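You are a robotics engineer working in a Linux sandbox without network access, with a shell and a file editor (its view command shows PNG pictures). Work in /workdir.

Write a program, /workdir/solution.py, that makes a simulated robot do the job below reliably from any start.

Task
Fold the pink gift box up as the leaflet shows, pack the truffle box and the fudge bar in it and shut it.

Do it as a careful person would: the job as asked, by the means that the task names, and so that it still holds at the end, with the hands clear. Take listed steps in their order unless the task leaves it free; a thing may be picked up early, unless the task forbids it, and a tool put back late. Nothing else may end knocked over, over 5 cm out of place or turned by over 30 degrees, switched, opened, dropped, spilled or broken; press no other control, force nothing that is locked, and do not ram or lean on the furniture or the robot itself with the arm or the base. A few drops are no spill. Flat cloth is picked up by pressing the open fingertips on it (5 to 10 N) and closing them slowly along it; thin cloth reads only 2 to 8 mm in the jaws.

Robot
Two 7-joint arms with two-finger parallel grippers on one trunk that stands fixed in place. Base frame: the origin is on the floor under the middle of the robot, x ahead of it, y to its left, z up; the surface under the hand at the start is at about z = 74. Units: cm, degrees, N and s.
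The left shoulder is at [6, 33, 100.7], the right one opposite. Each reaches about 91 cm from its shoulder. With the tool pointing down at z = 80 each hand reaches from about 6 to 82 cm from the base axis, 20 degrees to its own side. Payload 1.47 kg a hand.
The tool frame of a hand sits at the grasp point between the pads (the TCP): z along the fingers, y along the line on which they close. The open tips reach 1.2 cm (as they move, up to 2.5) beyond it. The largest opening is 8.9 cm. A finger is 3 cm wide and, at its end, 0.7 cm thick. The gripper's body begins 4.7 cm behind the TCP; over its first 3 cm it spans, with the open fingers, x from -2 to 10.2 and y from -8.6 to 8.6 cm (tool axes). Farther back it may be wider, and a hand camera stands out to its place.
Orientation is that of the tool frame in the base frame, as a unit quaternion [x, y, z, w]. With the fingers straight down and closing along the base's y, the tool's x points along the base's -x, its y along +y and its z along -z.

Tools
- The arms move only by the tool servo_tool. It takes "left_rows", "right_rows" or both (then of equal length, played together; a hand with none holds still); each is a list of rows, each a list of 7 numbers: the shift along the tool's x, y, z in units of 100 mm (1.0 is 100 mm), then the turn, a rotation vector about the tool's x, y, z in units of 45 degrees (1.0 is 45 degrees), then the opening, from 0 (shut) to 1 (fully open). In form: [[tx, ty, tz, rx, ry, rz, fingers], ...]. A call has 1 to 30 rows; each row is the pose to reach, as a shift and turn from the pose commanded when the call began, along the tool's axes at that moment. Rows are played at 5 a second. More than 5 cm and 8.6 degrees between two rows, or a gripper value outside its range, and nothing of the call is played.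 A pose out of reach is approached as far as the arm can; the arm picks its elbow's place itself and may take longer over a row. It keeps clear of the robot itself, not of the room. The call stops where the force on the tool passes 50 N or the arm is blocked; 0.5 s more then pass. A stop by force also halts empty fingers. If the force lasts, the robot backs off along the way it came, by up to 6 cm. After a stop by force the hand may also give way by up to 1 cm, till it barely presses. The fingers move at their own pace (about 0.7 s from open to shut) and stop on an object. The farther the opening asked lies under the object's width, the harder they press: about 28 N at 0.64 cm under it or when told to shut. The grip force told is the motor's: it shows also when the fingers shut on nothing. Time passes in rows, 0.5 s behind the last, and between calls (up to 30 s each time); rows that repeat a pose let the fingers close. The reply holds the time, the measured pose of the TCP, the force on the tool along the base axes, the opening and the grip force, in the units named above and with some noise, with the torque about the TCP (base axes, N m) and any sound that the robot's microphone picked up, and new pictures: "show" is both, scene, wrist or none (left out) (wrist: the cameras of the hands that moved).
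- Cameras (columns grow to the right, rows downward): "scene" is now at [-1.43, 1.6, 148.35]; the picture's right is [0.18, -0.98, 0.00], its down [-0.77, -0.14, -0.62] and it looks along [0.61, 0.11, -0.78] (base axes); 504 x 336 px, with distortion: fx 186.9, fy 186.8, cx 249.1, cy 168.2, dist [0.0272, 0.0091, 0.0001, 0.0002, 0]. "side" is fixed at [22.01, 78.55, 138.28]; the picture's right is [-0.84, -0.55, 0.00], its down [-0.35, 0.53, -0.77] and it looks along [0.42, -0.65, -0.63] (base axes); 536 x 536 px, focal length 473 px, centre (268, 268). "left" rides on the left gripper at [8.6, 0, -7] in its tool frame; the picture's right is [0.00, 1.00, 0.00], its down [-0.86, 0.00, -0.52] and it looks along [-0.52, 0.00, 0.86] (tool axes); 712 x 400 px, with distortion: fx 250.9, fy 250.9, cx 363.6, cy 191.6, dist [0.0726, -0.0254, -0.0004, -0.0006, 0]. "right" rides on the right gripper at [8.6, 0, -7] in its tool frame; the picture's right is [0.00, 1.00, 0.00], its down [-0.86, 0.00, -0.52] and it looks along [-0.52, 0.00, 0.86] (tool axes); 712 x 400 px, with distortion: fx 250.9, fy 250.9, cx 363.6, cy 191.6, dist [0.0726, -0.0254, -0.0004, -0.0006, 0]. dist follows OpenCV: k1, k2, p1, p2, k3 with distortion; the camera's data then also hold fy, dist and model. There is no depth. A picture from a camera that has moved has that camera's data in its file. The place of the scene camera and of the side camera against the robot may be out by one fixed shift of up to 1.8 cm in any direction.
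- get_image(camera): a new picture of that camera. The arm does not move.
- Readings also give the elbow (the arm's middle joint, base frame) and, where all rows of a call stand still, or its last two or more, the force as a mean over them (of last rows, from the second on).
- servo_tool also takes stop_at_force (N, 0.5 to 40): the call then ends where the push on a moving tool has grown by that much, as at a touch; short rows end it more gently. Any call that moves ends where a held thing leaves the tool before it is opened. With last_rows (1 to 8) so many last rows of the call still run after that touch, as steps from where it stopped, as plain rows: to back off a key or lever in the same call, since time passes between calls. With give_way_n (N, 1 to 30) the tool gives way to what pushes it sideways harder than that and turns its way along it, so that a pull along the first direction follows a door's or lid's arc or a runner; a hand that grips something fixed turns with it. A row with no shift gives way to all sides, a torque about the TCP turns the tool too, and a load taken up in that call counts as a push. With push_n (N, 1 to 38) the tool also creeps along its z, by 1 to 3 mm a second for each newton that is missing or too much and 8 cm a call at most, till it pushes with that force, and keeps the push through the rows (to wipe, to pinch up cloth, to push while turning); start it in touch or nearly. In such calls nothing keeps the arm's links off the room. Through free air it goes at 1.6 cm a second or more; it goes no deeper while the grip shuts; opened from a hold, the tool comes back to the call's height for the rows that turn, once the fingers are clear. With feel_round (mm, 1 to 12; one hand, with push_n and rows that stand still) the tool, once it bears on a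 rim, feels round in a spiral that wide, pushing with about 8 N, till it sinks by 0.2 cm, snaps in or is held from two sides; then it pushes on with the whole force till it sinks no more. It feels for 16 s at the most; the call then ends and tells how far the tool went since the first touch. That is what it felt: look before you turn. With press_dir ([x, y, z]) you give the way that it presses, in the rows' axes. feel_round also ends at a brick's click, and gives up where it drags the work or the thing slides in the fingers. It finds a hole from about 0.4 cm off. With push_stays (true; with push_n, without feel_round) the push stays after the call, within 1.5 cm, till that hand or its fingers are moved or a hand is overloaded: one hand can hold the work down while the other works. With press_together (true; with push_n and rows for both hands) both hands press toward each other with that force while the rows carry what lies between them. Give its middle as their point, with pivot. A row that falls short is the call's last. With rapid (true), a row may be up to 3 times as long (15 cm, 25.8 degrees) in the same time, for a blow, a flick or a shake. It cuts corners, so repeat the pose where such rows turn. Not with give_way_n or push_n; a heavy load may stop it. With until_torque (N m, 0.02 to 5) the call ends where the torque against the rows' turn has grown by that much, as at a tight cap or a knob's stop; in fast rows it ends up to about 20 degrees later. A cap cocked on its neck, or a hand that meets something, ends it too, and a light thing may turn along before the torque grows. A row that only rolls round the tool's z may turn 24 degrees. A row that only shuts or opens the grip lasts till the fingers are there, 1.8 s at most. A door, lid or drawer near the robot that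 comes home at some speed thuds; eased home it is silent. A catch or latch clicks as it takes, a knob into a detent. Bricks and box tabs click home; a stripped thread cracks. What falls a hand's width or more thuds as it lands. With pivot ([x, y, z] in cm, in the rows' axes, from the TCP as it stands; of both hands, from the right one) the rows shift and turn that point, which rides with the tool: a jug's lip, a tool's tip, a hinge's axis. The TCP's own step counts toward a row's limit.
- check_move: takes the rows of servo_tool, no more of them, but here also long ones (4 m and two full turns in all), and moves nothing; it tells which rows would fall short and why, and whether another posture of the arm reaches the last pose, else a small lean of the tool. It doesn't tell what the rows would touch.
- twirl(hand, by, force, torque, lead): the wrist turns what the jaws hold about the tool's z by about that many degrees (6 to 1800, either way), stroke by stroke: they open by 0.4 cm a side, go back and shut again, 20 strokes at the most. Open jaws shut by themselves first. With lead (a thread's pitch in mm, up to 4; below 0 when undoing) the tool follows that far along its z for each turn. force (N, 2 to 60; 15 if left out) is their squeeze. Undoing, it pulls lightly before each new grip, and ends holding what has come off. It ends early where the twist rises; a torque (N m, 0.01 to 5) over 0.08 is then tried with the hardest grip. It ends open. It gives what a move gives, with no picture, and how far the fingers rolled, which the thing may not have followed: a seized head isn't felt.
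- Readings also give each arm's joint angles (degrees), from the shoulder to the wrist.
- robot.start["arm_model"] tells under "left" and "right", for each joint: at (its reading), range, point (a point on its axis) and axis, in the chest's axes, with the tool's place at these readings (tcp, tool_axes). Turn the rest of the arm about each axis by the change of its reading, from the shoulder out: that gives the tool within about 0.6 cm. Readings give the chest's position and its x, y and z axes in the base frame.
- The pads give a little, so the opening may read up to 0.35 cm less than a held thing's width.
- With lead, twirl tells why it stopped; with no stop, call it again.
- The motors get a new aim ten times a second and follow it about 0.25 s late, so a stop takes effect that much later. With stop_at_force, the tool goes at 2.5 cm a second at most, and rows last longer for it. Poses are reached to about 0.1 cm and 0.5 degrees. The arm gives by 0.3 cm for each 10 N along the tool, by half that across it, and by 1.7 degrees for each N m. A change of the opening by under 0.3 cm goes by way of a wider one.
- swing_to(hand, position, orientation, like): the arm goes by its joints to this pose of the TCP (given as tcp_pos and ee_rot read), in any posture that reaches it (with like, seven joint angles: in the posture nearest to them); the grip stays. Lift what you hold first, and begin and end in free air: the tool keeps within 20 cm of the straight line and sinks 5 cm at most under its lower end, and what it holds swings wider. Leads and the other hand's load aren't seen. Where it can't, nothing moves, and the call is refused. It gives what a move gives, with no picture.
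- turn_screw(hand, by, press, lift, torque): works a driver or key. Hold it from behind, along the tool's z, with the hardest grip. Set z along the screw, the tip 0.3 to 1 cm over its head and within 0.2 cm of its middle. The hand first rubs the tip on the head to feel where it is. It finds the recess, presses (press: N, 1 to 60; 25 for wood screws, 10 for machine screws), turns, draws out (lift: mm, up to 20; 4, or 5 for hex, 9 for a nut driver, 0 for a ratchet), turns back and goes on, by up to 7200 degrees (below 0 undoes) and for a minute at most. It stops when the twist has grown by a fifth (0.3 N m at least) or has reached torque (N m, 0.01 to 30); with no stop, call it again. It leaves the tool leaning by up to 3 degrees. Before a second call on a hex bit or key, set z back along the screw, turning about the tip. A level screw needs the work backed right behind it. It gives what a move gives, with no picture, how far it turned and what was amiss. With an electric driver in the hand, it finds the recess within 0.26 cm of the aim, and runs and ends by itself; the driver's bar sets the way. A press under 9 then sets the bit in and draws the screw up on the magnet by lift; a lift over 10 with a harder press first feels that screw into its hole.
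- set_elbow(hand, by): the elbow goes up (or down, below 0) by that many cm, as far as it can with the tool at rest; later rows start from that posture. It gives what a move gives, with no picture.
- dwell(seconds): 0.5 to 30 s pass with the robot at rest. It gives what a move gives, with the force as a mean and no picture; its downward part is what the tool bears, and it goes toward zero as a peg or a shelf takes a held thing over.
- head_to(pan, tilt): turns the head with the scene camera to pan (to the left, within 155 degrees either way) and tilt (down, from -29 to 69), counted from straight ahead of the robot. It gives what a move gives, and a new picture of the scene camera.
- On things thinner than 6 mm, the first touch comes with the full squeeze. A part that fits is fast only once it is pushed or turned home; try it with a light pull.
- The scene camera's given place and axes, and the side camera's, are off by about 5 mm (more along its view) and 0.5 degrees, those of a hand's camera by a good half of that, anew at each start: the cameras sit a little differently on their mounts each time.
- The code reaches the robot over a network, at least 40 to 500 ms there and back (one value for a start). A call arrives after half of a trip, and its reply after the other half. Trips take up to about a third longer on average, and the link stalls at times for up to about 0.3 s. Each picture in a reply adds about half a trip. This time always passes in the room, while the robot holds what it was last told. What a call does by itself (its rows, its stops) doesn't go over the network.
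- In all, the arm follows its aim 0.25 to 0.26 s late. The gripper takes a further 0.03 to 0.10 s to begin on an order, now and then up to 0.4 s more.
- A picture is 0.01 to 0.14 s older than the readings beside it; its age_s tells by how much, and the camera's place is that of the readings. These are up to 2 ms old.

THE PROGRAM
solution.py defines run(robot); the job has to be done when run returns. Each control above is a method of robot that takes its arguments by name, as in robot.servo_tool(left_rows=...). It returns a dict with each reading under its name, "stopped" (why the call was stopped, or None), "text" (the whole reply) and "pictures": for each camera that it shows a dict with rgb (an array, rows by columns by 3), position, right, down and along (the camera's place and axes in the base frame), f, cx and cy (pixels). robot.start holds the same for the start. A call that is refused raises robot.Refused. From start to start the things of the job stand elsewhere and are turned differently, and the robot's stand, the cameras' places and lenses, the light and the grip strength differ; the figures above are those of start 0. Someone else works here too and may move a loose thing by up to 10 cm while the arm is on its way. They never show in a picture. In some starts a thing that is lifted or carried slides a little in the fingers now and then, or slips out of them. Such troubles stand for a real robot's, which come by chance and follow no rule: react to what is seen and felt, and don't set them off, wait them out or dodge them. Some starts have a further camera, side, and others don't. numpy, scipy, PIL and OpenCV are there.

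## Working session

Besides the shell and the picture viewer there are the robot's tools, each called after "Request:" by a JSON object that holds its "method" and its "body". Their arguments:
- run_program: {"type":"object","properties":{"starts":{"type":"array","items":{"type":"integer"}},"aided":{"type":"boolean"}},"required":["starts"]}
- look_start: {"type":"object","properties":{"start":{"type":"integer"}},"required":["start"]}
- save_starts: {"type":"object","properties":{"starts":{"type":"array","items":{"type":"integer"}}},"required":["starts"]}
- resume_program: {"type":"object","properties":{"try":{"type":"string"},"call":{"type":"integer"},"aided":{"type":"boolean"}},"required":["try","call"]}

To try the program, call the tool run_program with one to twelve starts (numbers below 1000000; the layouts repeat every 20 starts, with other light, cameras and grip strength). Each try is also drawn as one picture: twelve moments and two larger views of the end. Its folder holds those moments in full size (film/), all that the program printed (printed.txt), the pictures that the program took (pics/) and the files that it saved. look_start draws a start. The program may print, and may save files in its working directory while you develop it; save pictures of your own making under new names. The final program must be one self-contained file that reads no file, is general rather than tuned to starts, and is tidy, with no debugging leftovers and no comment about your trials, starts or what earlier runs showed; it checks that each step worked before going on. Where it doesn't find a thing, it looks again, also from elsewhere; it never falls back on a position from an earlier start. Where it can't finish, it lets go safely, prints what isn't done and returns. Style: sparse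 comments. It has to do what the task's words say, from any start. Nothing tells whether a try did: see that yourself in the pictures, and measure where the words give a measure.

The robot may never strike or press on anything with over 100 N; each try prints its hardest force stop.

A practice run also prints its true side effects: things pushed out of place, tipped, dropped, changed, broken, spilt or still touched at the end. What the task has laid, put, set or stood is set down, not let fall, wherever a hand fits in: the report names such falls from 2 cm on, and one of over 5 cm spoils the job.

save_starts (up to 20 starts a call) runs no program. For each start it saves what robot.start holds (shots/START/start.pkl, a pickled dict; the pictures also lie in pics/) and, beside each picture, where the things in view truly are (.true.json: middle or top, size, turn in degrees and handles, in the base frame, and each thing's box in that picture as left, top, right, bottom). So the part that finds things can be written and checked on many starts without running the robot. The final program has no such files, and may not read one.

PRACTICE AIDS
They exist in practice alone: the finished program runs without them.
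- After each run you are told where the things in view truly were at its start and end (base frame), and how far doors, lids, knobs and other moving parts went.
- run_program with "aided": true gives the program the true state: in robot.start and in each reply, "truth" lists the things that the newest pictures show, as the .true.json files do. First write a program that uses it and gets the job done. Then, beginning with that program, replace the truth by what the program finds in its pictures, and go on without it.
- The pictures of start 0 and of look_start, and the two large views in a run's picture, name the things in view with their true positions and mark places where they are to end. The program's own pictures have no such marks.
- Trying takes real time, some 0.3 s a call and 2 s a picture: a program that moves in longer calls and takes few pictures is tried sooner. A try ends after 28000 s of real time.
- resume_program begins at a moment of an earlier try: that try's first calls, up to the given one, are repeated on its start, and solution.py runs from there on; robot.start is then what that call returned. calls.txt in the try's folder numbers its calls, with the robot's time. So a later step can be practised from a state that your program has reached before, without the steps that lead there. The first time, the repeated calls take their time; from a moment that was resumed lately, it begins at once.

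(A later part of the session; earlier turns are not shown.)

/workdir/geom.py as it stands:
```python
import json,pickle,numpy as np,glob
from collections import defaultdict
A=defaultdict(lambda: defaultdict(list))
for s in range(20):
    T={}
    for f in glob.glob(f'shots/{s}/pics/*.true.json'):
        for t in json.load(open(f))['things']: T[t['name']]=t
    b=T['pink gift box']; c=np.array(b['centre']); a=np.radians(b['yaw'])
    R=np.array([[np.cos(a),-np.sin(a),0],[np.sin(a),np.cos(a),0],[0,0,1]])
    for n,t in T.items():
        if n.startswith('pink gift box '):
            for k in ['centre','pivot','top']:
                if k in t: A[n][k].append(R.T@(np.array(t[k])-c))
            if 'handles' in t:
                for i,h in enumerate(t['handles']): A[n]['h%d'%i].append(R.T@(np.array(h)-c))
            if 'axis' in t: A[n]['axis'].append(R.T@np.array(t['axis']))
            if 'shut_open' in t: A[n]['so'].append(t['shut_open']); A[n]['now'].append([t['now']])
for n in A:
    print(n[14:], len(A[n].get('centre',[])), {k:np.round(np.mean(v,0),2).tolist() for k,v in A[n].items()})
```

Request:
{"method": "run_program", "body": {"starts": [9,13], "aided": true}}

```text
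start 9: the program ran to its end; ended at 158 s after 89 calls; force stops 0; side effects: none; picture: runs/052_start9/film.png
truly, at the start (base frame, cm): pink gift box middle [56.9, 33.1, 74.1], turned -53.0 degrees; truffle box middle [55.3, -14.2, 76.1], turned 3.0 degrees; pink gift box inside top [57.3, 33.3, 74.3], turned -53.0 degrees; fudge bar middle [54.1, -3.3, 76.1], turned 10.0 degrees; marble slab middle [54.7, -8.8, 74.6], turned 6.0 degrees; pink gift box front wall middle [49.2, 27.2, 74.1], turned to 0.0 degrees (shut 90.0, open 0.0); pink gift box left front ear middle [41.1, 38.0, 74.1], turned to -0.0 degrees (shut 90.0, open 0.0); pink gift box left outer wall middle [48.5, 44.2, 74.1], turned to 0.0 degrees (shut 90.0, open 0.0); pink gift box right front ear middle [57.4, 16.5, 74.1], turned to -0.0 degrees (shut 90.0, open 0.0); pink gift box left wall top middle [46.4, 47.0, 74.1], turned to 0.0 degrees (shut 90.0, open 0.0); pink gift box left inner wall middle [44.3, 49.7, 74.1], turned to 0.0 degrees (shut 90.0, open 0.0); pink gift box right outer wall middle [65.4, 21.9, 74.1], turned to 0.0 degrees (shut 90.0, open 0.0)
truly, at the end (base frame, cm): pink gift box middle [50.6, 23.9, 74.1], turned -1.0 degrees; truffle box middle [55.3, -14.2, 76.1], turned 3.0 degrees; pink gift box inside top [50.6, 24.3, 74.3], turned -1.0 degrees; fudge bar middle [54.1, -3.3, 76.1], turned 10.0 degrees; pink gift box tuck flap middle [51.4, 52.6, 74.2], turned to 0.0 degrees (shut 90.0, open 0.0); pink gift box lid middle [51.1, 43.4, 74.2], turned to 0.0 degrees (shut 90.0, open 0.0); pink gift box left lid wing middle [39.1, 43.8, 74.2], turned to 0.1 degrees (shut 90.0, open 0.0); marble slab middle [54.7, -8.8, 74.6], turned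 6.0 degrees; pink gift box back wall middle [50.9, 33.7, 74.1], turned to -0.0 degrees (shut 90.0, open 0.0); pink gift box front wall middle [50.4, 14.2, 74.2], turned to 0.0 degrees (shut 90.0, open 0.0); pink gift box right lid wing middle [63.2, 43.2, 74.2], turned to 0.1 degrees (shut 90.0, open 0.0); pink gift box left back ear middle [37.4, 33.9, 74.2], turned to 0.2 degrees (shut 90.0, open 0.0); pink gift box left front ear middle [36.9, 14.6, 74.2], turned to 0.1 degrees (shut 90.0, open 0.0); pink gift box right front ear middle [63.9, 13.9, 74.2], turned to 0.2 degrees (shut 90.0, open 0.0); pink gift box right back ear middle [64.4, 33.3, 74.2], turned to 0.2 degrees (shut 90.0, open 0.0); pink gift box left outer wall middle [36.6, 24.3, 74.2], turned to 0.0 degrees (shut 90.0, open 0.0)
truly, parts that move: pink gift box front wall turns from 90 (shut) to 0 (open) degrees: 0 at the start, 0 to 0 on the way, 0 at the end; pink gift box left front ear turns from 90 (shut) to 0 (open) degrees: -0 at the start, -0 to 0.2 on the way, 0.1 at the end; pink gift box left outer wall turns from 90 (shut) to 0 (open) degrees: 0 at the start, -0.1 to 0 on the way, 0 at the end; pink gift box right front ear turns from 90 (shut) to 0 (open) degrees: -0 at the start, -0 to 0.2 on the way, 0.2 at the end; pink gift box left wall top turns from 90 (shut) to 0 (open) degrees: 0 at the start, 0 to 0.5 on the way, 0.4 at the end; pink gift box left inner wall turns from 90 (shut) to 0 (open) degrees: 0 at the start, 0 to 0 on the way, -0 at the end; pink gift box right outer wall turns from 90 (shut) to 0 (open) degrees: 0 at the start, 0 to 0.2 on the way, 0.2 at the end; pink gift box left back ear turns from 90 (shut) to 0 (open) degrees: 0 at the start, 0 to 0.2 on the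 way, 0.2 at the end

start 13: the program ran to its end; ended at 756 s after 330 calls; force stops 0; side effects: none; picture: runs/052_start13/film.png
truly, at the start (base frame, cm): pink gift box middle [44.9, 22.1, 74.1], turned -9.0 degrees; truffle box middle [49.7, -10.6, 76.1], turned 126.0 degrees; pink gift box inside top [45.0, 22.5, 74.3], turned -9.0 degrees; fudge bar middle [41.2, -17.6, 76.1], turned 132.0 degrees; marble slab middle [45.5, -14.1, 74.6], turned 129.0 degrees; pink gift box left back ear middle [33.0, 33.6, 74.1], turned to 0.0 degrees (shut 90.0, open 0.0); pink gift box left outer wall middle [31.1, 24.2, 74.1], turned to 0.0 degrees (shut 90.0, open 0.0); pink gift box front wall middle [43.5, 12.4, 74.1], turned to 0.0 degrees (shut 90.0, open 0.0); pink gift box left wall top middle [27.6, 24.7, 74.1], turned to 0.0 degrees (shut 90.0, open 0.0); pink gift box back wall middle [46.4, 31.8, 74.1], turned to -0.0 degrees (shut 90.0, open 0.0); pink gift box right front ear middle [56.8, 10.5, 74.1], turned to -0.0 degrees (shut 90.0, open 0.0); pink gift box left inner wall middle [24.2, 25.2, 74.1], turned to 0.0 degrees (shut 90.0, open 0.0); pink gift box left lid wing middle [35.9, 43.3, 74.1], turned to 0.0 degrees (shut 90.0, open 0.0); pink gift box left front ear middle [30.2, 14.5, 74.1], turned to -0.0 degrees (shut 90.0, open 0.0); pink gift box lid middle [47.8, 41.3, 74.1], turned to 0.0 degrees (shut 90.0, open 0.0); pink gift box right back ear middle [59.7, 29.6, 74.1], turned to 0.0 degrees (shut 90.0, open 0.0)
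truly, at the end (base frame, cm): pink gift box middle [51.9, 13.1, 74.1], turned -75.0 degrees; truffle box middle [51.1, 16.4, 75.2], turned 15.0 degrees; pink gift box inside top [52.3, 13.2, 74.3], turned -75.0 degrees; fudge bar middle [52.7, 10.2, 75.2], turned 15.0 degrees; marble slab middle [45.5, -14.1, 74.6], turned 129.0 degrees; pink gift box left wall top middle [49.1, 23.2, 80.5], turned to 80.8 degrees (shut 90.0, open 0.0); pink gift box right wall top middle [54.7, 2.9, 80.5], turned to 81.5 degrees (shut 90.0, open 0.0); pink gift box right front ear middle [50.9, 1.9, 77.4], turned to 89.6 degrees (shut 90.0, open 0.0); pink gift box left outer wall middle [49.0, 23.5, 77.3], turned to 89.6 degrees (shut 90.0, open 0.0); pink gift box left back ear middle [52.6, 24.1, 77.1], turned to 89.6 degrees (shut 90.0, open 0.0); pink gift box left lid wing middle [49.3, 22.4, 77.9], turned to 89.0 degrees (shut 90.0, open 0.0); pink gift box left inner wall middle [49.2, 22.8, 77.5], turned to 98.5 degrees (shut 90.0, open 0.0); pink gift box right outer wall middle [54.8, 2.6, 77.3], turned to 89.6 degrees (shut 90.0, open 0.0); pink gift box left front ear middle [45.4, 22.2, 77.4], turned to 89.6 degrees (shut 90.0, open 0.0); pink gift box right lid wing middle [54.4, 3.6, 77.9], turned to 89.0 degrees (shut 90.0, open 0.0); pink gift box right inner wall middle [54.6, 3.3, 77.4], turned to 97.7 degrees (shut 90.0, open 0.0)
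truly, parts that move: pink gift box left back ear turns from 90 (shut) to 0 (open) degrees: 0 at the start, -1.6 to 137.8 on the way, 89.6 at the end; pink gift box left outer wall turns from 90 (shut) to 0 (open) degrees: 0 at the start, -0.1 to 91 on the way, 89.6 at the end; pink gift box front wall turns from 90 (shut) to 0 (open) degrees: 0 at the start, 0 to 155.5 on the way, 86.2 at the end; pink gift box left wall top turns from 90 (shut) to 0 (open) degrees: 0 at the start, -0.2 to 91.2 on the way, 80.8 at the end; pink gift box back wall turns from 90 (shut) to 0 (open) degrees: -0 at the start, -0 to 135.7 on the way, 91.2 at the end; pink gift box right front ear turns from 90 (shut) to 0 (open) degrees: -0 at the start, -57.5 to 162.5 on the way, 89.6 at the end; pink gift box left inner wall turns from 90 (shut) to 0 (open) degrees: 0 at the start, 0 to 109.4 on the way, 98.5 at the end; pink gift box left lid wing turns from 90 (shut) to 0 (open) degrees: 0 at the start, -7.4 to 89.1 on the way, 89 at the end
```

```bash
cd /workdir/dev; ./lg 2 190
```

```text
== 052_start13/
   swing left [-15, -14, -1, 140, 0, 54, -125] 
   swing right [53, 21, 1, 97, 0, 62, -125] 
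#1 folding the front wall up @13 t=17 real=24 {'swi': 4, 'ser': 8, 'get': 8} (45,22,-8)
   swing left [-48, 13, 3, 112, 35, 99, -144] 
  approach 199/330 w13 [21 t=36]  | err 0.12 0.06 0.1 
  scoop_front 108/215 w14 [28 t=47]  | err 0.17 0.12 -0.1 
  raise_front 76/122 w11 [38 t=67] front=34 moved [-0.0, 0.6] -0.6 | err 0.29 0.14 0.3 
  raise_front 479/616 w4 [45 t=86] front=82 Lfe=-30 Rfe=-30 | err 0.05 0.09 0.3 
#2 folding the back wall up @45 t=86 real=127 {'swi': 7, 'ser': 90, 'get': 18} (45,23,-9)
  approach 389/454 w3 [48 t=94]  | err -0.03 0.09 0.2 
   swing right [3, -5, -1, 136, 63, 66, -125] 
  bring 484/634 w3 [58 t=117]  | err 0.09 0.09 0.2 
   swing right [-70, -13, 68, 135, 71, 77, -129] 
  approach 385/494 w6 [63 t=127] front=79 | err 0.08 0.05 0.4 
  raise_back 80/174 w5 [81 t=168] back=17 moved [-2.7, 0.1] -10.2 | err 0.50 0.06 1.1 Lfe-5 Rfe-4
   swing right [5, -9, -2, 141, 63, 66, -125] 
  raise_back 405/529 w4 [91 t=193] Lfe=-24 Rfe=-24 back=68 lid=3 moved [-0.3, -0.7] -2.8 | err 0.18 0.10 0.3 
#3 folding the ears in @91 t=193 real=273 {'swi': 13, 'ser': 211, 'get': 31} (47,12,-13)
  approach 317/386 w4 [94 t=199]  | err 0.01 0.10 0.3 
  bring 412/502 w5 [102 t=220] back=65 | err -0.03 0.05 0.3 
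  approach 286/366 w3 [105 t=223]  | err 0.02 0.08 0.5 
  fold_ears 203/281 w3 [112 t=242] Lfe=-20 back=62 lid=2 Rbe=72 moved [-0.1, 0.4] -0.2 | err -0.03 0.28 -0.2 Lfe+5
  fold_ears 204/293 w1 [117 t=258] Rfe=94 | err 0.00 0.27 -0.1 Lfe+7 Rfe+8
  approach 243/298 w3 [122 t=266] front=83 Lfe=-23 back=59 lid=5 | err -0.04 0.08 0.6 Rfe+7
  fold_ears 175/224 w4 [129 t=285] lid=2 Lbe=74 | err -0.11 0.13 0.8 Rfe+7
  fold_ears 165/225 w6 [134 t=301] Lfe=100 | err -0.19 -0.07 0.1 Lfe+12 Rfe+8
#4 folding the side walls up @136 t=307 real=429 {'swi': 13, 'ser': 347, 'get': 44} (43,27,-89)
  approach 254/328 w3 [139 t=309] front=84 Rfe=90 | err -0.14 0.08 0.5 Lfe+9 Rfe+4
  raise_sides 50/68 w2 [144 t=318] Rfe=94 moved [0.1, 0.3] 1.0 | err -0.10 0.43 0.9 Lfe+9 Rfe+8
  raise_sides 136/196 w4 [150 t=334] Lo=48 | err -0.16 0.08 0.3 Lfe+7 Rfe+7
  approach 277/347 w2 [156 t=346] Lfe=88 | err 0.01 0.07 0.6 Rfe+8
  raise_sides 52/73 w4 [161 t=356] Lfe=94 back=62 Lbe=77 | err -0.10 0.04 0.6 Lfe+7 Lbe+4 Rfe+8
   swing right [32, -9, -2, 142, 78, 47, -118] 
  raise_sides 139/228 w2 [169 t=375] Ro=48 moved [-0.0, 0.3] -0.6 | err -0.09 0.29 -0.2 Lfe+7 Rfe+7
#5 rolling the right wall in @172 t=385 real=552 {'swi': 17, 'ser': 446, 'get': 57} (44,26,-88)
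  approach 230/440 w3 [175 t=387]  | err -0.05 0.21 0.0 Lfe+7 Rfe+7
  roll_side 180/310 w6 [183 t=408] front=78 Lfe=85 back=87 lid=11 Lo=43 Ro=92 Rt=9 | err 0.28 0.33 0.0 Lbe-8
   ! [185] stopped in row 8 (right hand): the held thing left the tool
   ! [188] stopped in row 3 (right hand): the held thing left the tool
   ! [191] heard: click, click
  latch True [2.25, 0.94, 0.91, 0.96, 1.36, 3.47]
   swing right [31, -8, -2, 141, 77, 47, -118] 
#6 rolling the left wall in @198 t=444 real=637 {'swi': 21, 'ser': 518, 'get': 62} (44,26,-88)
  approach 226/378 w7 [201 t=446] front=85 back=87 Lbe=80 moved [-0.2, -0.6] 2.0 | err -0.05 0.17 0.6 
  roll_side 99/186 w3 [208 t=464] Lo=90 moved [-0.0, 0.3] 0.0 | err -0.03 0.20 0.3 
   ! [212] stopped in row 3 (left hand): the held thing left the tool
   ! [216] heard: click, click
  latch True [2.31, 1.78, 0.91, 0.91, 0.95, 1.42, 3.51]
   swing left [-51, 12, 3, 110, 31, 98, -145] 
#7 packing the truffle box @223 t=499 real=735 {'swi': 26, 'ser': 604, 'get': 67} (44,26,-86)
  pack 260/469 w19 [225 t=499] back=88 | err -0.07 0.20 0.6 
  approach 174/365 w7 [228 t=503]  | err -0.11 0.17 0.5 
  bring 213/472 w11 [236 t=521]  | err -0.08 0.18 -0.1 
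  truffle box [238] at [21.8 -7.6  0.6] err [ 0.5 -0.1 -0.6] -2 tilt 0
  truffle box [241] at [21.9 -7.   0.6] err [ 0.1 -0.5 -0.6] -0 tilt 0
  truffle box [243] at [22.2 -7.1  0.6] err [-0.1 -0.4 -0.6] 0 tilt 0
  truffle box [248] at [-3.  -1.4  8.8] err [ 0.4 -0.1 -0.2] -2 tilt 0
  pack 77/220 w9 [252 t=555]  moved [0.4, 0.1] 0.1 | err 0.31 0.32 0.0 
  truffle box [253] at [-3.2  0.3  0.3] err [ 0.2 -0.2  0. ] -0 tilt 0
   swing right [3, -2, 0, 133, 63, 66, -124] 
#8 packing the fudge bar @256 t=566 real=797 {'swi': 28, 'ser': 649, 'get': 79} (51,12,-75)
  pack 223/485 w11 [258 t=566]  moved [-0.4, -0.1] 0.0 | err -0.08 0.20 0.1 
  fudge bar [260] at [ 26.7 -17.3   0.6] err [-0.1 -0.3 -0.6] 1 tilt 0
  fudge bar [263] at [ 26.7 -17.3   0.6] err [-0.1 -0.3 -0.6] 1 tilt 0
  fudge bar [265] at [ 26.7 -17.3   0.6] err [-0.1 -0.3 -0.6] 1 tilt 0
  fudge bar [271] at [ 3.2 -1.5  8.8] err [ 0.2 -0.1 -0.3] -2 tilt 0
  pack 77/213 w1 [275 t=602]  moved [0.3, 0.0] -0.2 | err 0.26 0.25 -0.1 
  fudge bar [276] at [2.9 0.2 0.3] err [ 0.2 -0.2  0. ] 0 tilt 0
   swing right [3, -2, -1, 133, 63, 66, -124] 
#9 shutting the lid @279 t=611 real=837 {'swi': 31, 'ser': 677, 'get': 87} (51,13,-75)
   swing right [28, -2, -25, 133, 63, 65, -124] 
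  approach 72/137 w14 [285 t=620]  moved [-0.3, -0.1] 0.6 | err -0.05 0.16 0.6 
   swing left [-34, 10, 2, 116, 44, 91, -137] 
   swing right [4, -2, -1, 133, 64, 66, -124] 
  fold_wings 225/527 w25 [297 t=656] lid=29 Lw=80 Rw=88 moved [-0.1, 0.4] -0.2 | err -0.09 0.18 0.0 Lw-6
 - bend_tuck @297 (52,13,-75)
  backed 213/476 w16 [300 t=665] lid=32 | err -0.22 0.36 -0.2 Lw-6 Rw+4
   swing left [-35, 11, 2, 114, 43, 91, -136] 
   swing right [4, -1, 0, 132, 64, 65, -124] 
  bend_tuck 301/609 w5 [313 t=705] front=84 lid=49 tuck=45 | err -0.07 0.18 -0.1 Lw-8
 - shut_lid @313 (52,13,-75)
  backed 236/497 w9 [316 t=715] front=80 | err -0.12 0.35 0.2 Lw-8 Rw+4
   swing left [-34, 12, 2, 114, 44, 91, -136] 
  shut_lid 309/678 w5 [330 t=755] front=86 lid=93 | err -0.09 0.19 -0.2 Lw-9
DONE @330 t=755 real=993 cpu=58
== 052_start9/
   swing left [-20, 13, 1, 108, 0, 58, -125] 
   swing right [47, 27, 1, 88, 0, 65, -125] 
#1 folding the front wall up @13 t=15 real=24 {'swi': 4, 'ser': 7, 'get': 7} (57,33,-53)
  drag 469/630 w1 [23 t=39]  moved [-1.5, -0.2] 2.6 | err -0.14 -0.05 -0.2 
  drag 466/540 w1 [32 t=56]  moved [-0.0, 0.3] -1.3 | err -0.14 0.07 -0.2 
  approach 208/337 w5 [38 t=66]  | err -0.05 -0.08 -0.1 
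  scoop_front 110/210 w10 [44 t=74]  | err 0.11 -0.09 -0.2 
  raise_front 149/241 w4 [54 t=92]  moved [-0.1, 0.4] -0.4 | err 0.01 -0.09 -0.1 
  >> folding the front wall up: the front wall stayed flat
   swing right [20, 1, 0, 130, 72, 54, -119] 
  attempt 809/922 w2 [62 t=106]  | err -0.04 -0.00 -0.0 
  approach 213/346 w4 [66 t=113]  | err -0.08 -0.15 0.1 
  scoop_front 121/198 w6 [73 t=123]  | err -0.00 -0.19 0.1 
  raise_front 142/235 w5 [84 t=143]  moved [-0.0, 0.5] -0.6 | err 0.03 -0.05 -0.0 
  >> folding the front wall up: the front wall stayed flat
   swing right [20, 1, 0, 131, 72, 54, -119] 
FAILED folding the front wall up 89
```

```bash
cd /workdir/dev; cat t13.py; sed -n '38,56p;66,86p' ../runs/052_start9/trace.txt | cut -c1-230; ls ../runs/052_start9 ../runs/052_start9/pics | head -60
```

```text
from mimic import *
ns=load('base.py','kin.py','motion.py','geom.py'); globals().update(ns)
np.set_printoptions(precision=2,suppress=True,linewidth=200)
def show(run,calls):
    d=glob.glob('/workdir/runs/'+run)[0]; M=moves(run); S=pickle.load(open(d+'/sees.pkl','rb')); aim={}
    for n,name,k,r in M:
        for h in HANDS:
            m=Pose(r[h+'_tcp_pos'],Rot.from_quat(r[h+'_ee_rot']).as_matrix(),r[h+'_gripper_width']); rows=k.get(h+'_rows')
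            if h not in aim or rows and r['stopped']: aim[h]=m
            elif name=='swing_to' and k['hand']==h: aim[h]=Pose(k['position'],Rot.from_quat(k['orientation']).as_matrix(),0)
            elif rows: a=aim[h]; x=rows[-1]; aim[h]=Pose(a.p+a.R@np.array(x[:3])*10,a.R@Rot.from_rotvec(np.radians(45)*np.array(x[3:6])).as_matrix(),0)
            if n in calls and (rows or k.get('hand')==h):
                t=[s for s in S if s['call']<=n][-1]['true']; b=Box(*t[0],t[1])
                c=b.local(m.p+(finger_corners(m.w)[:4]+[0,0,reach(m.w)])@m.R.T)
                print(run,n,name[:2],h[0],'off',(m.p-aim[h].p)@b.R,'%.1f'%angle_between(m.R,aim[h].R),'tips v',c[:,1],'z',c[:,2]) 
if __name__=='__main__': show(sys.argv[1],eval(sys.argv[2]))
38 66.3 get_i view<see<see<approach<scoop_front<raise_front [('l', 0, 0, None), ('r', 0, 0, None)]
39 69.0 servo play<holding_down<__enter__<scoop_front<raise [('l', 5, 0.0, [-0.2, -0.4, -0.6], '-24 24 21 128 49 44 -134'), ('r', 0, 4.47, [-0.5, 0.7, -0.9])]
40 70.8 servo play<press<holding_down<__enter__<scoop_front [('l', 5, 0.0, [1.94, -0.71, 6.6], '-24 24 21 128 50 44 -136'), ('r', 0, 4.47, [-0.04, 0.09, -0.17])]
41 72.6 servo play<press<holding_down<__enter__<scoop_front [('l', 5, 0.0, [1.1, -0.37, 13.29], '-24 24 21 128 50 43 -136'), ('r', 0, 4.47, [-0.19, 0.03, 0.25])]
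42 74.3 servo play<press<holding_down<__enter__<scoop_front [('l', 5, 0.0, [1.89, -0.03, 15.28], '-24 24 21 128 50 43 -136'), ('r', 0, 4.47, [-0.11, -0.08, -0.2])]
43 74.3 get_i view<see<see<scoop_front<raise_front [('l', 0, 0, None), ('r', 0, 0, None)]
44 74.3 get_i view<see<see<scoop_front<raise_front [('l', 0, 0, None), ('r', 0, 0, None)]
45 76.6 servo play<scoop_front<raise_front [('l', 0, 0.0, [1.6, -0.1, 15.8]), ('r', 3, 4.47, [0.2, 0.1, 1.3], '41 41 1 90 -1 51 -51')]
46 82.3 servo play<scoop_front<raise_front [('l', 0, 0.0, [0.08, 3.02, 16.22]), ('r', 25, 4.47, [-0.06, -0.18, -0.02], '11 41 34 107 24 18 -77')]
47 84.0 servo play<scoop_front<raise_front [('l', 0, 0.0, [-0.8, 2.9, 15.7]), ('r', 5, 4.47, [0.6, -0.5, 0.1], '2 38 39 115 26 16 -83')]
48 85.6 servo play<holding_down<__exit__<scoop_front<raise_ [('l', 4, 0.0, [0.1, -0.8, 0.6], '-24 21 21 128 48 46 -132'), ('r', 0, 4.47, [0.1, -0.1, 0.3])]
49 87.3 servo play<holding_down<__enter__<raise_front [('l', 5, 0.0, [0.0, -0.6, -0.2], '-30 22 19 133 50 51 -144'), ('r', 0, 4.47, [-0.4, 0.1, -0.4])]
50 89.0 servo play<press<holding_down<__enter__<raise_front [('l', 5, 0.0, [1.49, -1.16, 6.81], '-31 22 19 134 51 50 -145'), ('r', 0, 4.47, [0.02, 0.12, 0.14])]
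51 90.7 servo play<press<holding_down<__enter__<raise_front [('l', 5, 0.0, [0.61, 0.06, 11.51], '-31 22 19 134 51 50 -145'), ('r', 0, 4.47, [-0.07, -0.3, -0.03])]
52 92.4 servo play<press<holding_down<__enter__<raise_front [('l', 5, 0.0, [1.58, -1.5, 16.14], '-31 22 19 134 51 50 -145'), ('r', 0, 4.47, [-0.4, 0.05, -0.12])]
53 92.4 get_i view<see<see<raise_front [('l', 0, 0, None), ('r', 0, 0, None)]
54 92.4 get_i view<see<see<raise_front [('l', 0, 0, None), ('r', 0, 0, None)]
55 97.4 servo play<draw_back [('l', 3, 1.94, [0.78, 0.11, 1.79], '-31 22 19 134 51 50 -145'), ('r', 3, 6.47, [-0.01, -0.21, -0.07], '2 38 39 115 26 16 -83')]
56 100.2 servo play<park<draw_back [('l', 10, 8.88, [0.1, 0.3, 0.7], '-48 22 6 101 36 98 -139'), ('r', 0, 6.47, [0.2, -0.3, -0.1])]
66 112.9 get_i view<see<see<approach<scoop_front<raise_front [('l', 0, 0, None), ('r', 0, 0, None)]
67 115.7 servo play<holding_down<__enter__<scoop_front<raise [('l', 6, 0.02, [0.8, 0.1, -0.5], '-23 24 20 128 49 44 -135'), ('r', 0, 4.49, [0.1, -0.3, 0.4])]
68 117.4 servo play<press<holding_down<__enter__<scoop_front [('l', 5, 0.02, [2.54, -1.73, 6.79], '-24 24 20 128 49 44 -136'), ('r', 0, 4.49, [-0.11, 0.17, 0.15])]
69 119.2 servo play<press<holding_down<__enter__<scoop_front [('l', 5, 0.02, [2.52, -2.37, 12.7], '-24 24 20 128 50 44 -136'), ('r', 0, 4.49, [-0.01, 0.12, -0.41])]
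70 120.9 servo play<press<holding_down<__enter__<scoop_front [('l', 5, 0.02, [3.33, -2.14, 15.06], '-24 24 21 129 50 44 -136'), ('r', 0, 4.49, [-0.15, -0.08, -0.13])]
71 122.6 servo play<press<holding_down<__enter__<scoop_front [('l', 5, 0.02, [1.53, -0.6, 17.46], '-24 24 20 128 50 44 -136'), ('r', 0, 4.49, [-0.25, -0.06, -0.01])]
72 122.6 get_i view<see<see<scoop_front<raise_front [('l', 0, 0, None), ('r', 0, 0, None)]
73 122.6 get_i view<see<see<scoop_front<raise_front [('l', 0, 0, None), ('r', 0, 0, None)]
74 124.9 servo play<scoop_front<raise_front [('l', 0, 0.02, [0.6, 0.2, 18.0]), ('r', 3, 4.49, [0.2, -0.7, 0.6], '25 43 22 90 -19 53 -40')]
75 130.8 servo play<scoop_front<raise_front [('l', 0, 0.02, [1.34, 2.68, 17.61]), ('r', 25, 4.49, [0.02, 0.02, -0.44], '-2 48 46 108 -10 16 -52')]
76 132.5 servo play<scoop_front<raise_front [('l', 0, 0.02, [0.4, 3.0, 17.6]), ('r', 5, 4.49, [-0.1, 0.4, 0.0], '-11 46 50 116 -10 14 -56')]
77 134.0 servo play<holding_down<__exit__<scoop_front<raise_ [('l', 4, 0.02, [0.4, 0.2, -0.2], '-24 21 20 128 48 47 -133'), ('r', 0, 4.49, [-0.3, 0.1, -0.3])]
78 135.8 servo play<holding_down<__enter__<raise_front [('l', 5, 0.02, [-0.2, 0.5, 0.7], '-30 21 18 134 51 51 -145'), ('r', 0, 4.49, [0.1, -0.2, -0.9])]
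79 137.5 servo play<press<holding_down<__enter__<raise_front [('l', 5, 0.02, [2.74, -1.16, 7.2], '-31 21 18 134 51 51 -146'), ('r', 0, 4.49, [0.04, 0.09, -0.02])]
80 139.2 servo play<press<holding_down<__enter__<raise_front [('l', 5, 0.02, [2.64, -1.58, 12.84], '-31 21 18 134 52 51 -146'), ('r', 0, 4.49, [-0.13, 0.03, -0.01])]
81 140.9 servo play<press<holding_down<__enter__<raise_front [('l', 5, 0.02, [2.62, -1.32, 13.33], '-31 21 18 134 52 51 -146'), ('r', 0, 4.49, [-0.16, -0.18, 0.08])]
82 142.6 servo play<press<holding_down<__enter__<raise_front [('l', 5, 0.02, [2.07, -1.5, 16.05], '-31 22 18 134 52 51 -146'), ('r', 0, 4.49, [0.05, 0.17, -0.02])]
83 142.6 get_i view<see<see<raise_front [('l', 0, 0, None), ('r', 0, 0, None)]
84 142.6 get_i view<see<see<raise_front [('l', 0, 0, None), ('r', 0, 0, None)]
85 147.8 servo play<draw_back [('l', 3, 2.0, [0.79, 0.22, 1.72], '-31 21 18 134 51 51 -146'), ('r', 3, 6.49, [-0.01, 0.04, 0.01], '-11 46 50 116 -10 14 -56')]
86 150.6 servo play<park<draw_back [('l', 10, 8.85, [0.6, 0.0, 0.5], '-48 22 5 100 36 99 -139'), ('r', 0, 6.49, [-0.6, 0.4, 0.2])]
../runs/052_start9:
calls.txt
film
film.png
log.txt
moves.pkl
pics
printed.txt
sees.pkl
solution.py
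states.pkl
trace.txt

../runs/052_start9/pics:
000_left.json
000_left.png
000_right.json
000_right.png
000_scene.json
000_scene.png
000_side.json
000_side.png
006_left.json
006_left.png
007_right.json
007_right.png
010_left.json
010_left.png
011_right.json
011_right.png
012_scene.json
012_scene.png
014_left.json
014_left.png
015_right.json
015_right.png
027_left.json
027_left.png
028_scene.json
028_scene.png
038_left.json
038_left.png
039_scene.json
039_scene.png
045_left.json
045_left.png
046_right.json
046_right.png
053_left.json
053_left.png
054_right.json
054_right.png
065_left.json
065_left.png
066_right.json
066_right.png
074_left.json
074_left.png
075_right.json
075_right.png
```

View /workdir/runs/052_start13/film.png

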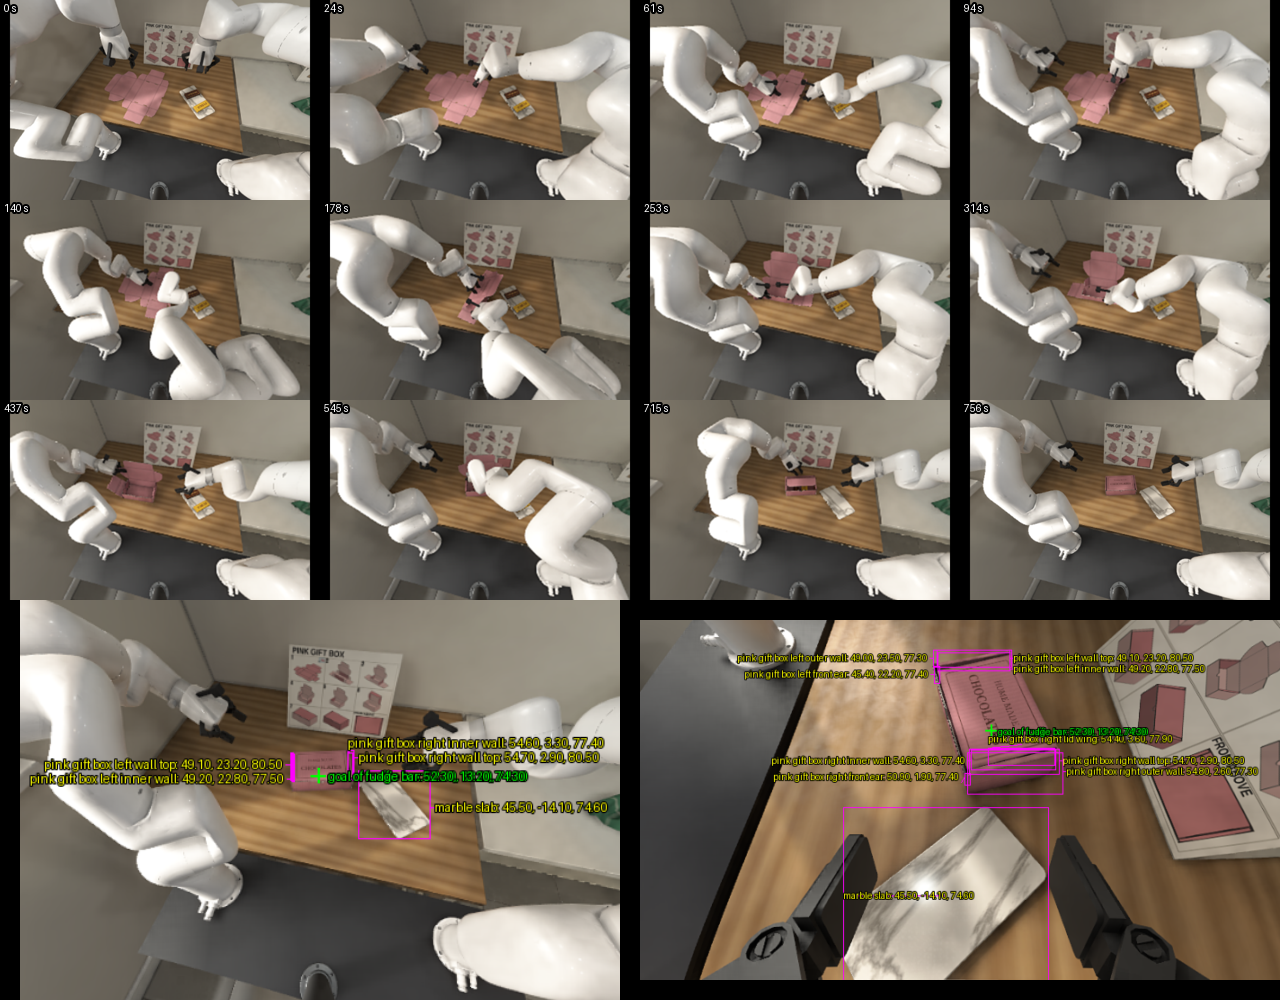

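```bash
cd /workdir/dev; python3 t13.py 052_start9 "[36,45,46,47,74,75,76]"; python3 t13.py 052_start13 "[29,30,31]"; python3 t13.py 049_start9 "list(range(44,50))" ; sed -n '22,33p' ../runs/052_start13/trace.txt | cut -c1-200; cat geom.py | sed -n 1,147p | grep -n "def finger_at" -B14 -A40
```

```text
052_start9 36 se r off [ 0.09  0.02 -0.12] 0.2 tips v [-17.09 -16.71 -14.1  -13.72] z [11.2  11.02 11.11 10.93]
052_start9 45 se r off [0.04 0.09 0.1 ] 0.1 tips v [-17.35 -16.96 -14.35 -13.96] z [1.44 1.27 1.36 1.2 ]
052_start9 46 se r off [ 0.02 -0.03  0.08] 0.3 tips v [-10.61 -10.63  -8.15  -8.18] z [3.03 2.99 4.75 4.72]
052_start9 47 se r off [-0.01  0.04  0.  ] 0.4 tips v [-15.41 -15.46 -12.96 -13.01] z [2.83 2.85 4.56 4.58]
052_start9 74 se r off [0.06 0.09 0.12] 0.1 tips v [-17.49 -17.07 -14.5  -14.08] z [1.4  1.23 1.33 1.16]
052_start9 75 se r off [0.1  0.02 0.12] 0.2 tips v [-10.71 -10.69  -8.25  -8.23] z [3.01 2.99 4.72 4.7 ]
052_start9 76 se r off [-0.09  0.06  0.09] 0.1 tips v [-15.56 -15.56 -13.1  -13.1 ] z [2.88 2.88 4.6  4.6 ]
052_start13 29 se r off [-0.2  -0.08 -0.18] 0.3 tips v [-17.44 -17.01 -14.45 -14.02] z [1.12 0.94 1.03 0.85]
052_start13 30 se r off [ 0.07 -0.14 -0.11] 0.3 tips v [-10.49 -10.53  -8.04  -8.08] z [2.91 2.88 4.64 4.6 ]
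052_start13 31 se r off [-0.08 -0.   -0.16] 0.3 tips v [-15.27 -15.3  -12.83 -12.85] z [2.78 2.77 4.52 4.51]
049_start9 44 se l off [0.59 0.08 0.62] 0.8 tips v [ 0.52  0.52 -1.77 -1.77] z [0.18 0.16 2.12 2.1 ]
049_start9 45 se l off [0.57 0.09 0.65] 0.8 tips v [ 0.51  0.51 -1.78 -1.78] z [0.17 0.16 2.11 2.09]
049_start9 48 se r off [-0.01  0.13  0.12] 0.2 tips v [-17.28 -16.87 -14.29 -13.88] z [1.49 1.32 1.4  1.24]
049_start9 49 se r off [-0.03 -0.1  -0.02] 0.5 tips v [-10.63 -10.66  -8.16  -8.19] z [2.93 2.9  4.63 4.6 ]
22 39.3 servo play<holding_down<__enter__<scoop_front<raise [('l', 5, 0.0, [-0.3, -0.7, 0.2], '-25 17 23 139 55 42 -140'), ('r', 0, 4.45, [0.0, -0.8, -0.6])]
23 41.3 servo play<press<holding_down<__enter__<scoop_front [('l', 5, 0.0, [0.87, -0.42, 6.14], '-25 17 23 140 56 42 -141'), ('r', 0, 4.45, [0.07, 0.14, 0.05])]
24 43.1 servo play<press<holding_down<__enter__<scoop_front [('l', 5, 0.0, [3.72, -1.67, 10.25], '-25 17 23 140 56 42 -142'), ('r', 0, 4.45, [-0.08, -0.22, 0.22])]
25 45.0 servo play<press<holding_down<__enter__<scoop_front [('l', 5, 0.0, [3.59, -1.22, 12.75], '-25 16 23 140 56 42 -142'), ('r', 0, 4.45, [-0.09, -0.11, 0.18])]
26 46.8 servo play<press<holding_down<__enter__<scoop_front [('l', 5, 0.0, [3.68, -1.16, 13.03], '-25 16 23 140 56 42 -142'), ('r', 0, 4.45, [-0.15, -0.09, -0.1])]
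27 46.8 get_i view<see<see<scoop_front<raise_front [('l', 0, 0, None), ('r', 0, 0, None)]
28 46.8 get_i view<see<see<scoop_front<raise_front [('l', 0, 0, None), ('r', 0, 0, None)]
29 49.9 servo play<scoop_front<raise_front [('l', 0, 0.0, [2.9, -1.1, 13.3]), ('r', 3, 4.45, [0.6, 0.0, 0.2], '46 30 1 109 -1 43 -38')]
30 55.8 servo play<scoop_front<raise_front [('l', 0, 0.0, [-0.01, 3.43, 14.79]), ('r', 25, 4.45, [-1.49, -5.28, -0.36], '4 35 44 126 15 0 -59')]
31 57.7 servo play<scoop_front<raise_front [('l', 0, 0.0, [-1.2, 3.3, 14.8]), ('r', 5, 4.45, [-0.3, -0.7, 0.9], '-9 34 53 135 14 -2 -62')]
32 59.4 servo play<holding_down<__exit__<scoop_front<raise_ [('l', 4, 0.0, [0.2, -0.3, 0.2], '-25 13 23 140 54 45 -138'), ('r', 0, 4.45, [0.5, 0.1, 0.2])]
33 61.4 servo play<holding_down<__enter__<raise_front [('l', 5, 0.0, [0.3, 0.4, 0.9], '-32 14 18 144 55 50 -150'), ('r', 0, 4.45, [0.1, 0.2, 0.1])]
95-
96-PAD_HALF, PAD_THICK = 1.5, 0.7
97-
98-
99-def reach(w):
100-    return float(np.interp(w, [0, 2, 4, 6, 7.5, 8.9], [2.55, 2.53, 2.42, 2.1, 1.75, 1.25]))
101-
102-
103-def leaning(toward, deg, roll=0.0):
104-    """Tool pointing down with the hand leaning toward a side, the camera on its upper side."""
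105-    t = unit([toward[0], toward[1], 0])
106-    return rot(np.cross(UP, t), deg) @ frame(-UP, x=-t) @ rot(UP, roll)
107-
108-
109:def finger_at(point, R, w=0.0, x=0.0, y=0.0, up=0.0):
110-    """Pose that puts a point of the fingers, counted from the middle of their ends, at a place."""
111-    return Pose(np.asarray(point, float) - R @ [x, y, reach(w) - up], R, w)
112-
113-
114-def finger_corners(w):
115-    ends = [(x * PAD_HALF, y * (w / 2 + PAD_THICK), 0.0) for x in (-1, 1) for y in (-1, 1)]
116-    return np.array(ends + [(x * 1.1, y * (w / 2 + 1.35), -1.0) for x in (-1, 1) for y in (-1, 1)])
117-
118-
119-def hand_shapes(pose):
120-    """Corners of the pads, of the links behind them and of the gripper's body."""
121-    w, wide, shapes = pose.w / 2, np.interp(pose.w, [0, 4.5, 8.9], [5.2, 7.3, 8.7]), [list(product((-3.6, 3.6), (-5.4, 5.4), (-4.7, -16)))]
122-    for s in (-1, 1):
123-        shapes.append(list(product((-1.6, 1.6), (s * w, s * (w + 1.4)), (reach(pose.w), -2))))
124-        shapes.append([(x, s * y, z) for x in (-1.6, 1.6) for y, z in ((w, -1.5), (w + 1.8, -1.5), (wide, -4), (wide, -7), (0, -5))])
125-    return [pose.p + np.array(shape) @ pose.R.T for shape in shapes]
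126-
127-
128-def touching(point, normal, R, w=0.0):
129-    """Pose in which the fingers touch a plane at a point, pressing along its normal."""
130-    corners = finger_corners(w) @ R.T
131-    lead = corners @ normal
132-    weight = np.exp((lead - lead.max()) / 0.25)
133-    contact = weight @ corners / weight.sum()
134-    return finger_at(np.asarray(point, float) - contact - normal * (lead.max() - contact @ normal), R, w)
135-
136-
137-def pushing(crease, deg, r, R, w=0.0):
138-    normal = crease.along(deg + 90)
139-    return touching(crease.at(deg, r) - normal * CARD / 2, normal, R, w)
140-
141-
142-def wrapped(deg):
143-    return (deg + 180) % 360 - 180
144-
145-
146-def steps(a, b, most=8.0):
147-    return np.linspace(a, b, int(np.ceil(abs(b - a) / most)) + 1)
```

```bash
cd /workdir/dev; cat mimic.py | head -20; cat aid.py | sed -n 1,137p
```

```text
from tools import *
from clear import load
ns=load('base.py','kin.py','motion.py'); globals().update(ns)
def moves(run):
    f=open(sorted(glob.glob('/workdir/runs/%s*'%run))[-1]+'/moves.pkl','rb'); out=[]
    while True:
        try: out.append(pickle.load(f))
        except EOFError: return out
def follow(ch,q,poses,W=np.ones(7),damp=0.3,pull=0.0,sub=3):
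    """min-norm tracking; returns joints per pose and the miss"""
    Q=[];M=[]; scale=np.array([1,1,1,20,20,20.])
    for pose in poses:
        for k in range(sub+3):
            p,R,J,_=ch.forward(q); err=np.r_[pose.p-p,Rot.from_matrix(pose.R@R.T).as_rotvec()]*scale/max(1,sub-k)
            w=W.copy()
            for _ in range(3):
                Jw=J*scale[:,None]*w; d=w*(Jw.T@np.linalg.solve(Jw@Jw.T+damp*np.eye(6),err))
                over=((q+d>ch.hi)|(q+d<ch.lo))&(w>0)
                if not over.any(): break
                w=w*~over


import pickle, os, time, glob, traceback
PLUMBING = ("call", "play", "go", "must", "move", "move_both", "view", "<listcomp>", "<module>", "run", "attempt", "_run_code", "_run_module_as_main", "g")
TRUE = {"front": "front wall", "back": "back wall", "lid": "lid", "tuck": "tuck flap"}
for _s in HANDS:
    TRUE.update({_s + " outer": _s + " outer wall", _s + " top": _s + " wall top", _s + " inner": _s + " inner wall",
                 _s + " front ear": _s + " front ear", _s + " back ear": _s + " back ear", _s + " wing": _s + " lid wing"})
SHORT = {k: "".join(w[0] for w in k.split()).capitalize() if " " in k else k for k in TRUE}
np.set_printoptions(precision=2, suppress=True, linewidth=200)


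def log(*a):
    with open("log.txt", "a") as f:
        f.write(" ".join(map(str, a)) + "\n")


def things(r):
    t = r.get("truth") or []
    if isinstance(t, dict):
        t = t["things"]
    return {x["name"]: x for x in t}


def true_box(T, old):
    n = "pink gift box"
    angles = {k: T[n + " " + v]["now"] for k, v in TRUE.items() if n + " " + v in T}
    model = Box(0, 0, 0, 0, {**old.angles, **angles})
    P, Q = [], []
    if n in T:
        P.append((0, 0)), Q.append(T[n]["centre"][:2])
    for k in ("front", "back", "lid", "tuck", "left outer", "right outer", "left top", "right top", "left inner", "right inner"):
        chain, seen = k, True
        while chain != "base":
            seen, chain = seen and n + " " + TRUE[chain] in T, PANELS[chain][0]
        if seen:
            P.append(model.crease(k).o[:2]), Q.append(T[n + " " + TRUE[k]]["pivot"][:2])
    if len(P) < 3:
        return Box(*old.o, old.yaw, angles) if n not in T else Box(*T[n]["centre"][:2], 74.0, T[n]["yaw"], angles)
    P, Q = np.array(P, float), np.array(Q, float)
    a, b = P - P.mean(0), Q - Q.mean(0)
    yaw = np.degrees(np.arctan2((a[:, 0] * b[:, 1] - a[:, 1] * b[:, 0]).sum(), (a * b).sum()))
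    o = Q.mean(0) - rot(UP, yaw)[:2, :2] @ P.mean(0)
    return Box(o[0], o[1], 74.0, yaw, angles)


class Spy:
    """Counts calls and keeps the truth of the pictures."""

    def __init__(self, robot, calls=0):
        self._robot, self.calls, self.T, self.t = robot, calls, things(robot.start), robot.start["t"]
        self.start, self.Refused, self.real, self.widths = robot.start, robot.Refused, {}, {h: [] for h in HANDS}
        if "arm_model" not in self.start:
            self.start = {**self.start, "arm_model": pickle.load(open("/workdir/shots/7/start.pkl", "rb"))["arm_model"]}

    def __getattr__(self, name):
        def call(**k):
            self.calls += 1
            t0 = time.time()
            try:
                r = getattr(self._robot, name)(**k)
            except self.Refused as e:
                log("   refused", name, str(e)[:200])
                raise
            self.t = r.get("t", self.t)
            self.real[name[:3]] = self.real.get(name[:3], 0) + time.time() - t0
            with open("trace.txt", "a") as f:
                f.write("%d %.1f %s %s %s\n" % (self.calls, self.t, name[:5], sys._getframe(1).f_code.co_name + "<" + "<".join(x.name for x in traceback.extract_stack()[::-1] if x.name not in PLUMBING)[:40],
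                        [(h[0], len(k.get(h + "_rows", ())), round(r.get(h + "_gripper_width", 0), 2), r.get(h + "_mean force", r.get(h + "_wrist_force")),
                          *([" ".join("%.0f" % a for a in r[h + "_joint angles"])] if h + "_rows" in k or k.get("hand") == h else [])) for h in HANDS]))
            if "left_joint angles" in r and name != "get_image":
                with open("moves.pkl", "ab") as f:
                    pickle.dump((self.calls, name, k, {a: r[a] for a in r if a.startswith(("left_", "right_")) or a in ("t", "stopped")}), f)
            for h in HANDS:
                self.widths[h].append(r.get(h + "_gripper_width"))
            if r.get("pictures"):
                self.T.update(things(r))
            else:
                self.T = {}
            if name == "swing_to":
                log("   swing", k["hand"], np.round(k["like"]).astype(int).tolist(), r["stopped"] or "")
            if name == "servo_tool":
                skip = ("stops so far", "left joints allow", "right joints allow", "t:", "left_", "right_", "chest", "head pan", "time")
                notes = [l for l in r["text"].split("\n") if l.strip() and not l.startswith(skip) and "by as much as was asked" not in l]
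                if notes:
                    log("   ! [%d]" % self.calls, " / ".join(notes).replace("; the commanded pose is now the measured one", "").replace("approached as far as the arm can", "")[:170])
            return r
        return call


def compare(job, old, tag):
    T, box = job.robot.T, job.box
    s = " ".join("%s=%.0f" % (SHORT[k], v) for k, v in box.angles.items() if old is None or abs(v - old[k]) >= 2.5)
    if old is not None:
        d, t = old.local(box.o)[:2], wrapped(box.yaw - old.yaw)
        if np.abs(d).max() > 0.3 or abs(t) > 1:
            s += " moved %s %.1f" % (np.round(d, 1).tolist(), t)
    true = true_box(T, box)
    d, t = true.local(box.o), wrapped(box.yaw - true.yaw)
    e = " ".join("%s%+.0f" % (SHORT[k], box[k] - v) for k, v in true.angles.items() if abs(box[k] - v) > 3.5)
    if "pink gift box" in T and T["pink gift box"]["tilt"] > 1:
        e += " TILT %s" % T["pink gift box"]["tilt"]
    log("  %s [%d t=%.0f]" % (tag, job.robot.calls, job.robot.t), s, "| err %.2f %.2f %.1f" % (d[0], d[1], t), e)
    return true


_see, _read, _view = Job.see, Job.read, Job.view
RECORD = []


def see(job, *a, **k):
    old, job.shots, job.notes = job.box, [], []
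    try:
        return _see(job, *a, **k)
    finally:
        true = compare(job, old, sys._getframe(1).f_code.co_name + " " + " ".join(job.notes))
        RECORD.append(dict(call=job.robot.calls, old=(old.o, old.yaw, old.angles), args=(a, k), shots=job.shots, true=(true.o, true.yaw, true.angles),
                           got=(job.box.o, job.box.yaw, job.box.angles), mounts=job.mounts, casts=job.casts, settled=set(job.settled), T=dict(job.robot.T)))
        pickle.dump(RECORD, open("sees.pkl", "wb"))


def read(job, views, *a):
    box, sure = _read(job, views, *a)
    _, pink, wood = Judge(views, box).covered(box)
    seen, expected = support(views, box)
    job.notes.append("%d/%d w%.0f%s" % (seen, expected, 1000 * wood / max(pink, 1), "" if sure else "?"))
    return box, sure


def view(job, name):
    v = _view(job, name)
    job.shots.append((name, job.robot.calls, v.told[0]))
    return v


import sys
Job.see, Job.read, Job.view, Job.shots = see, read, view, []
```

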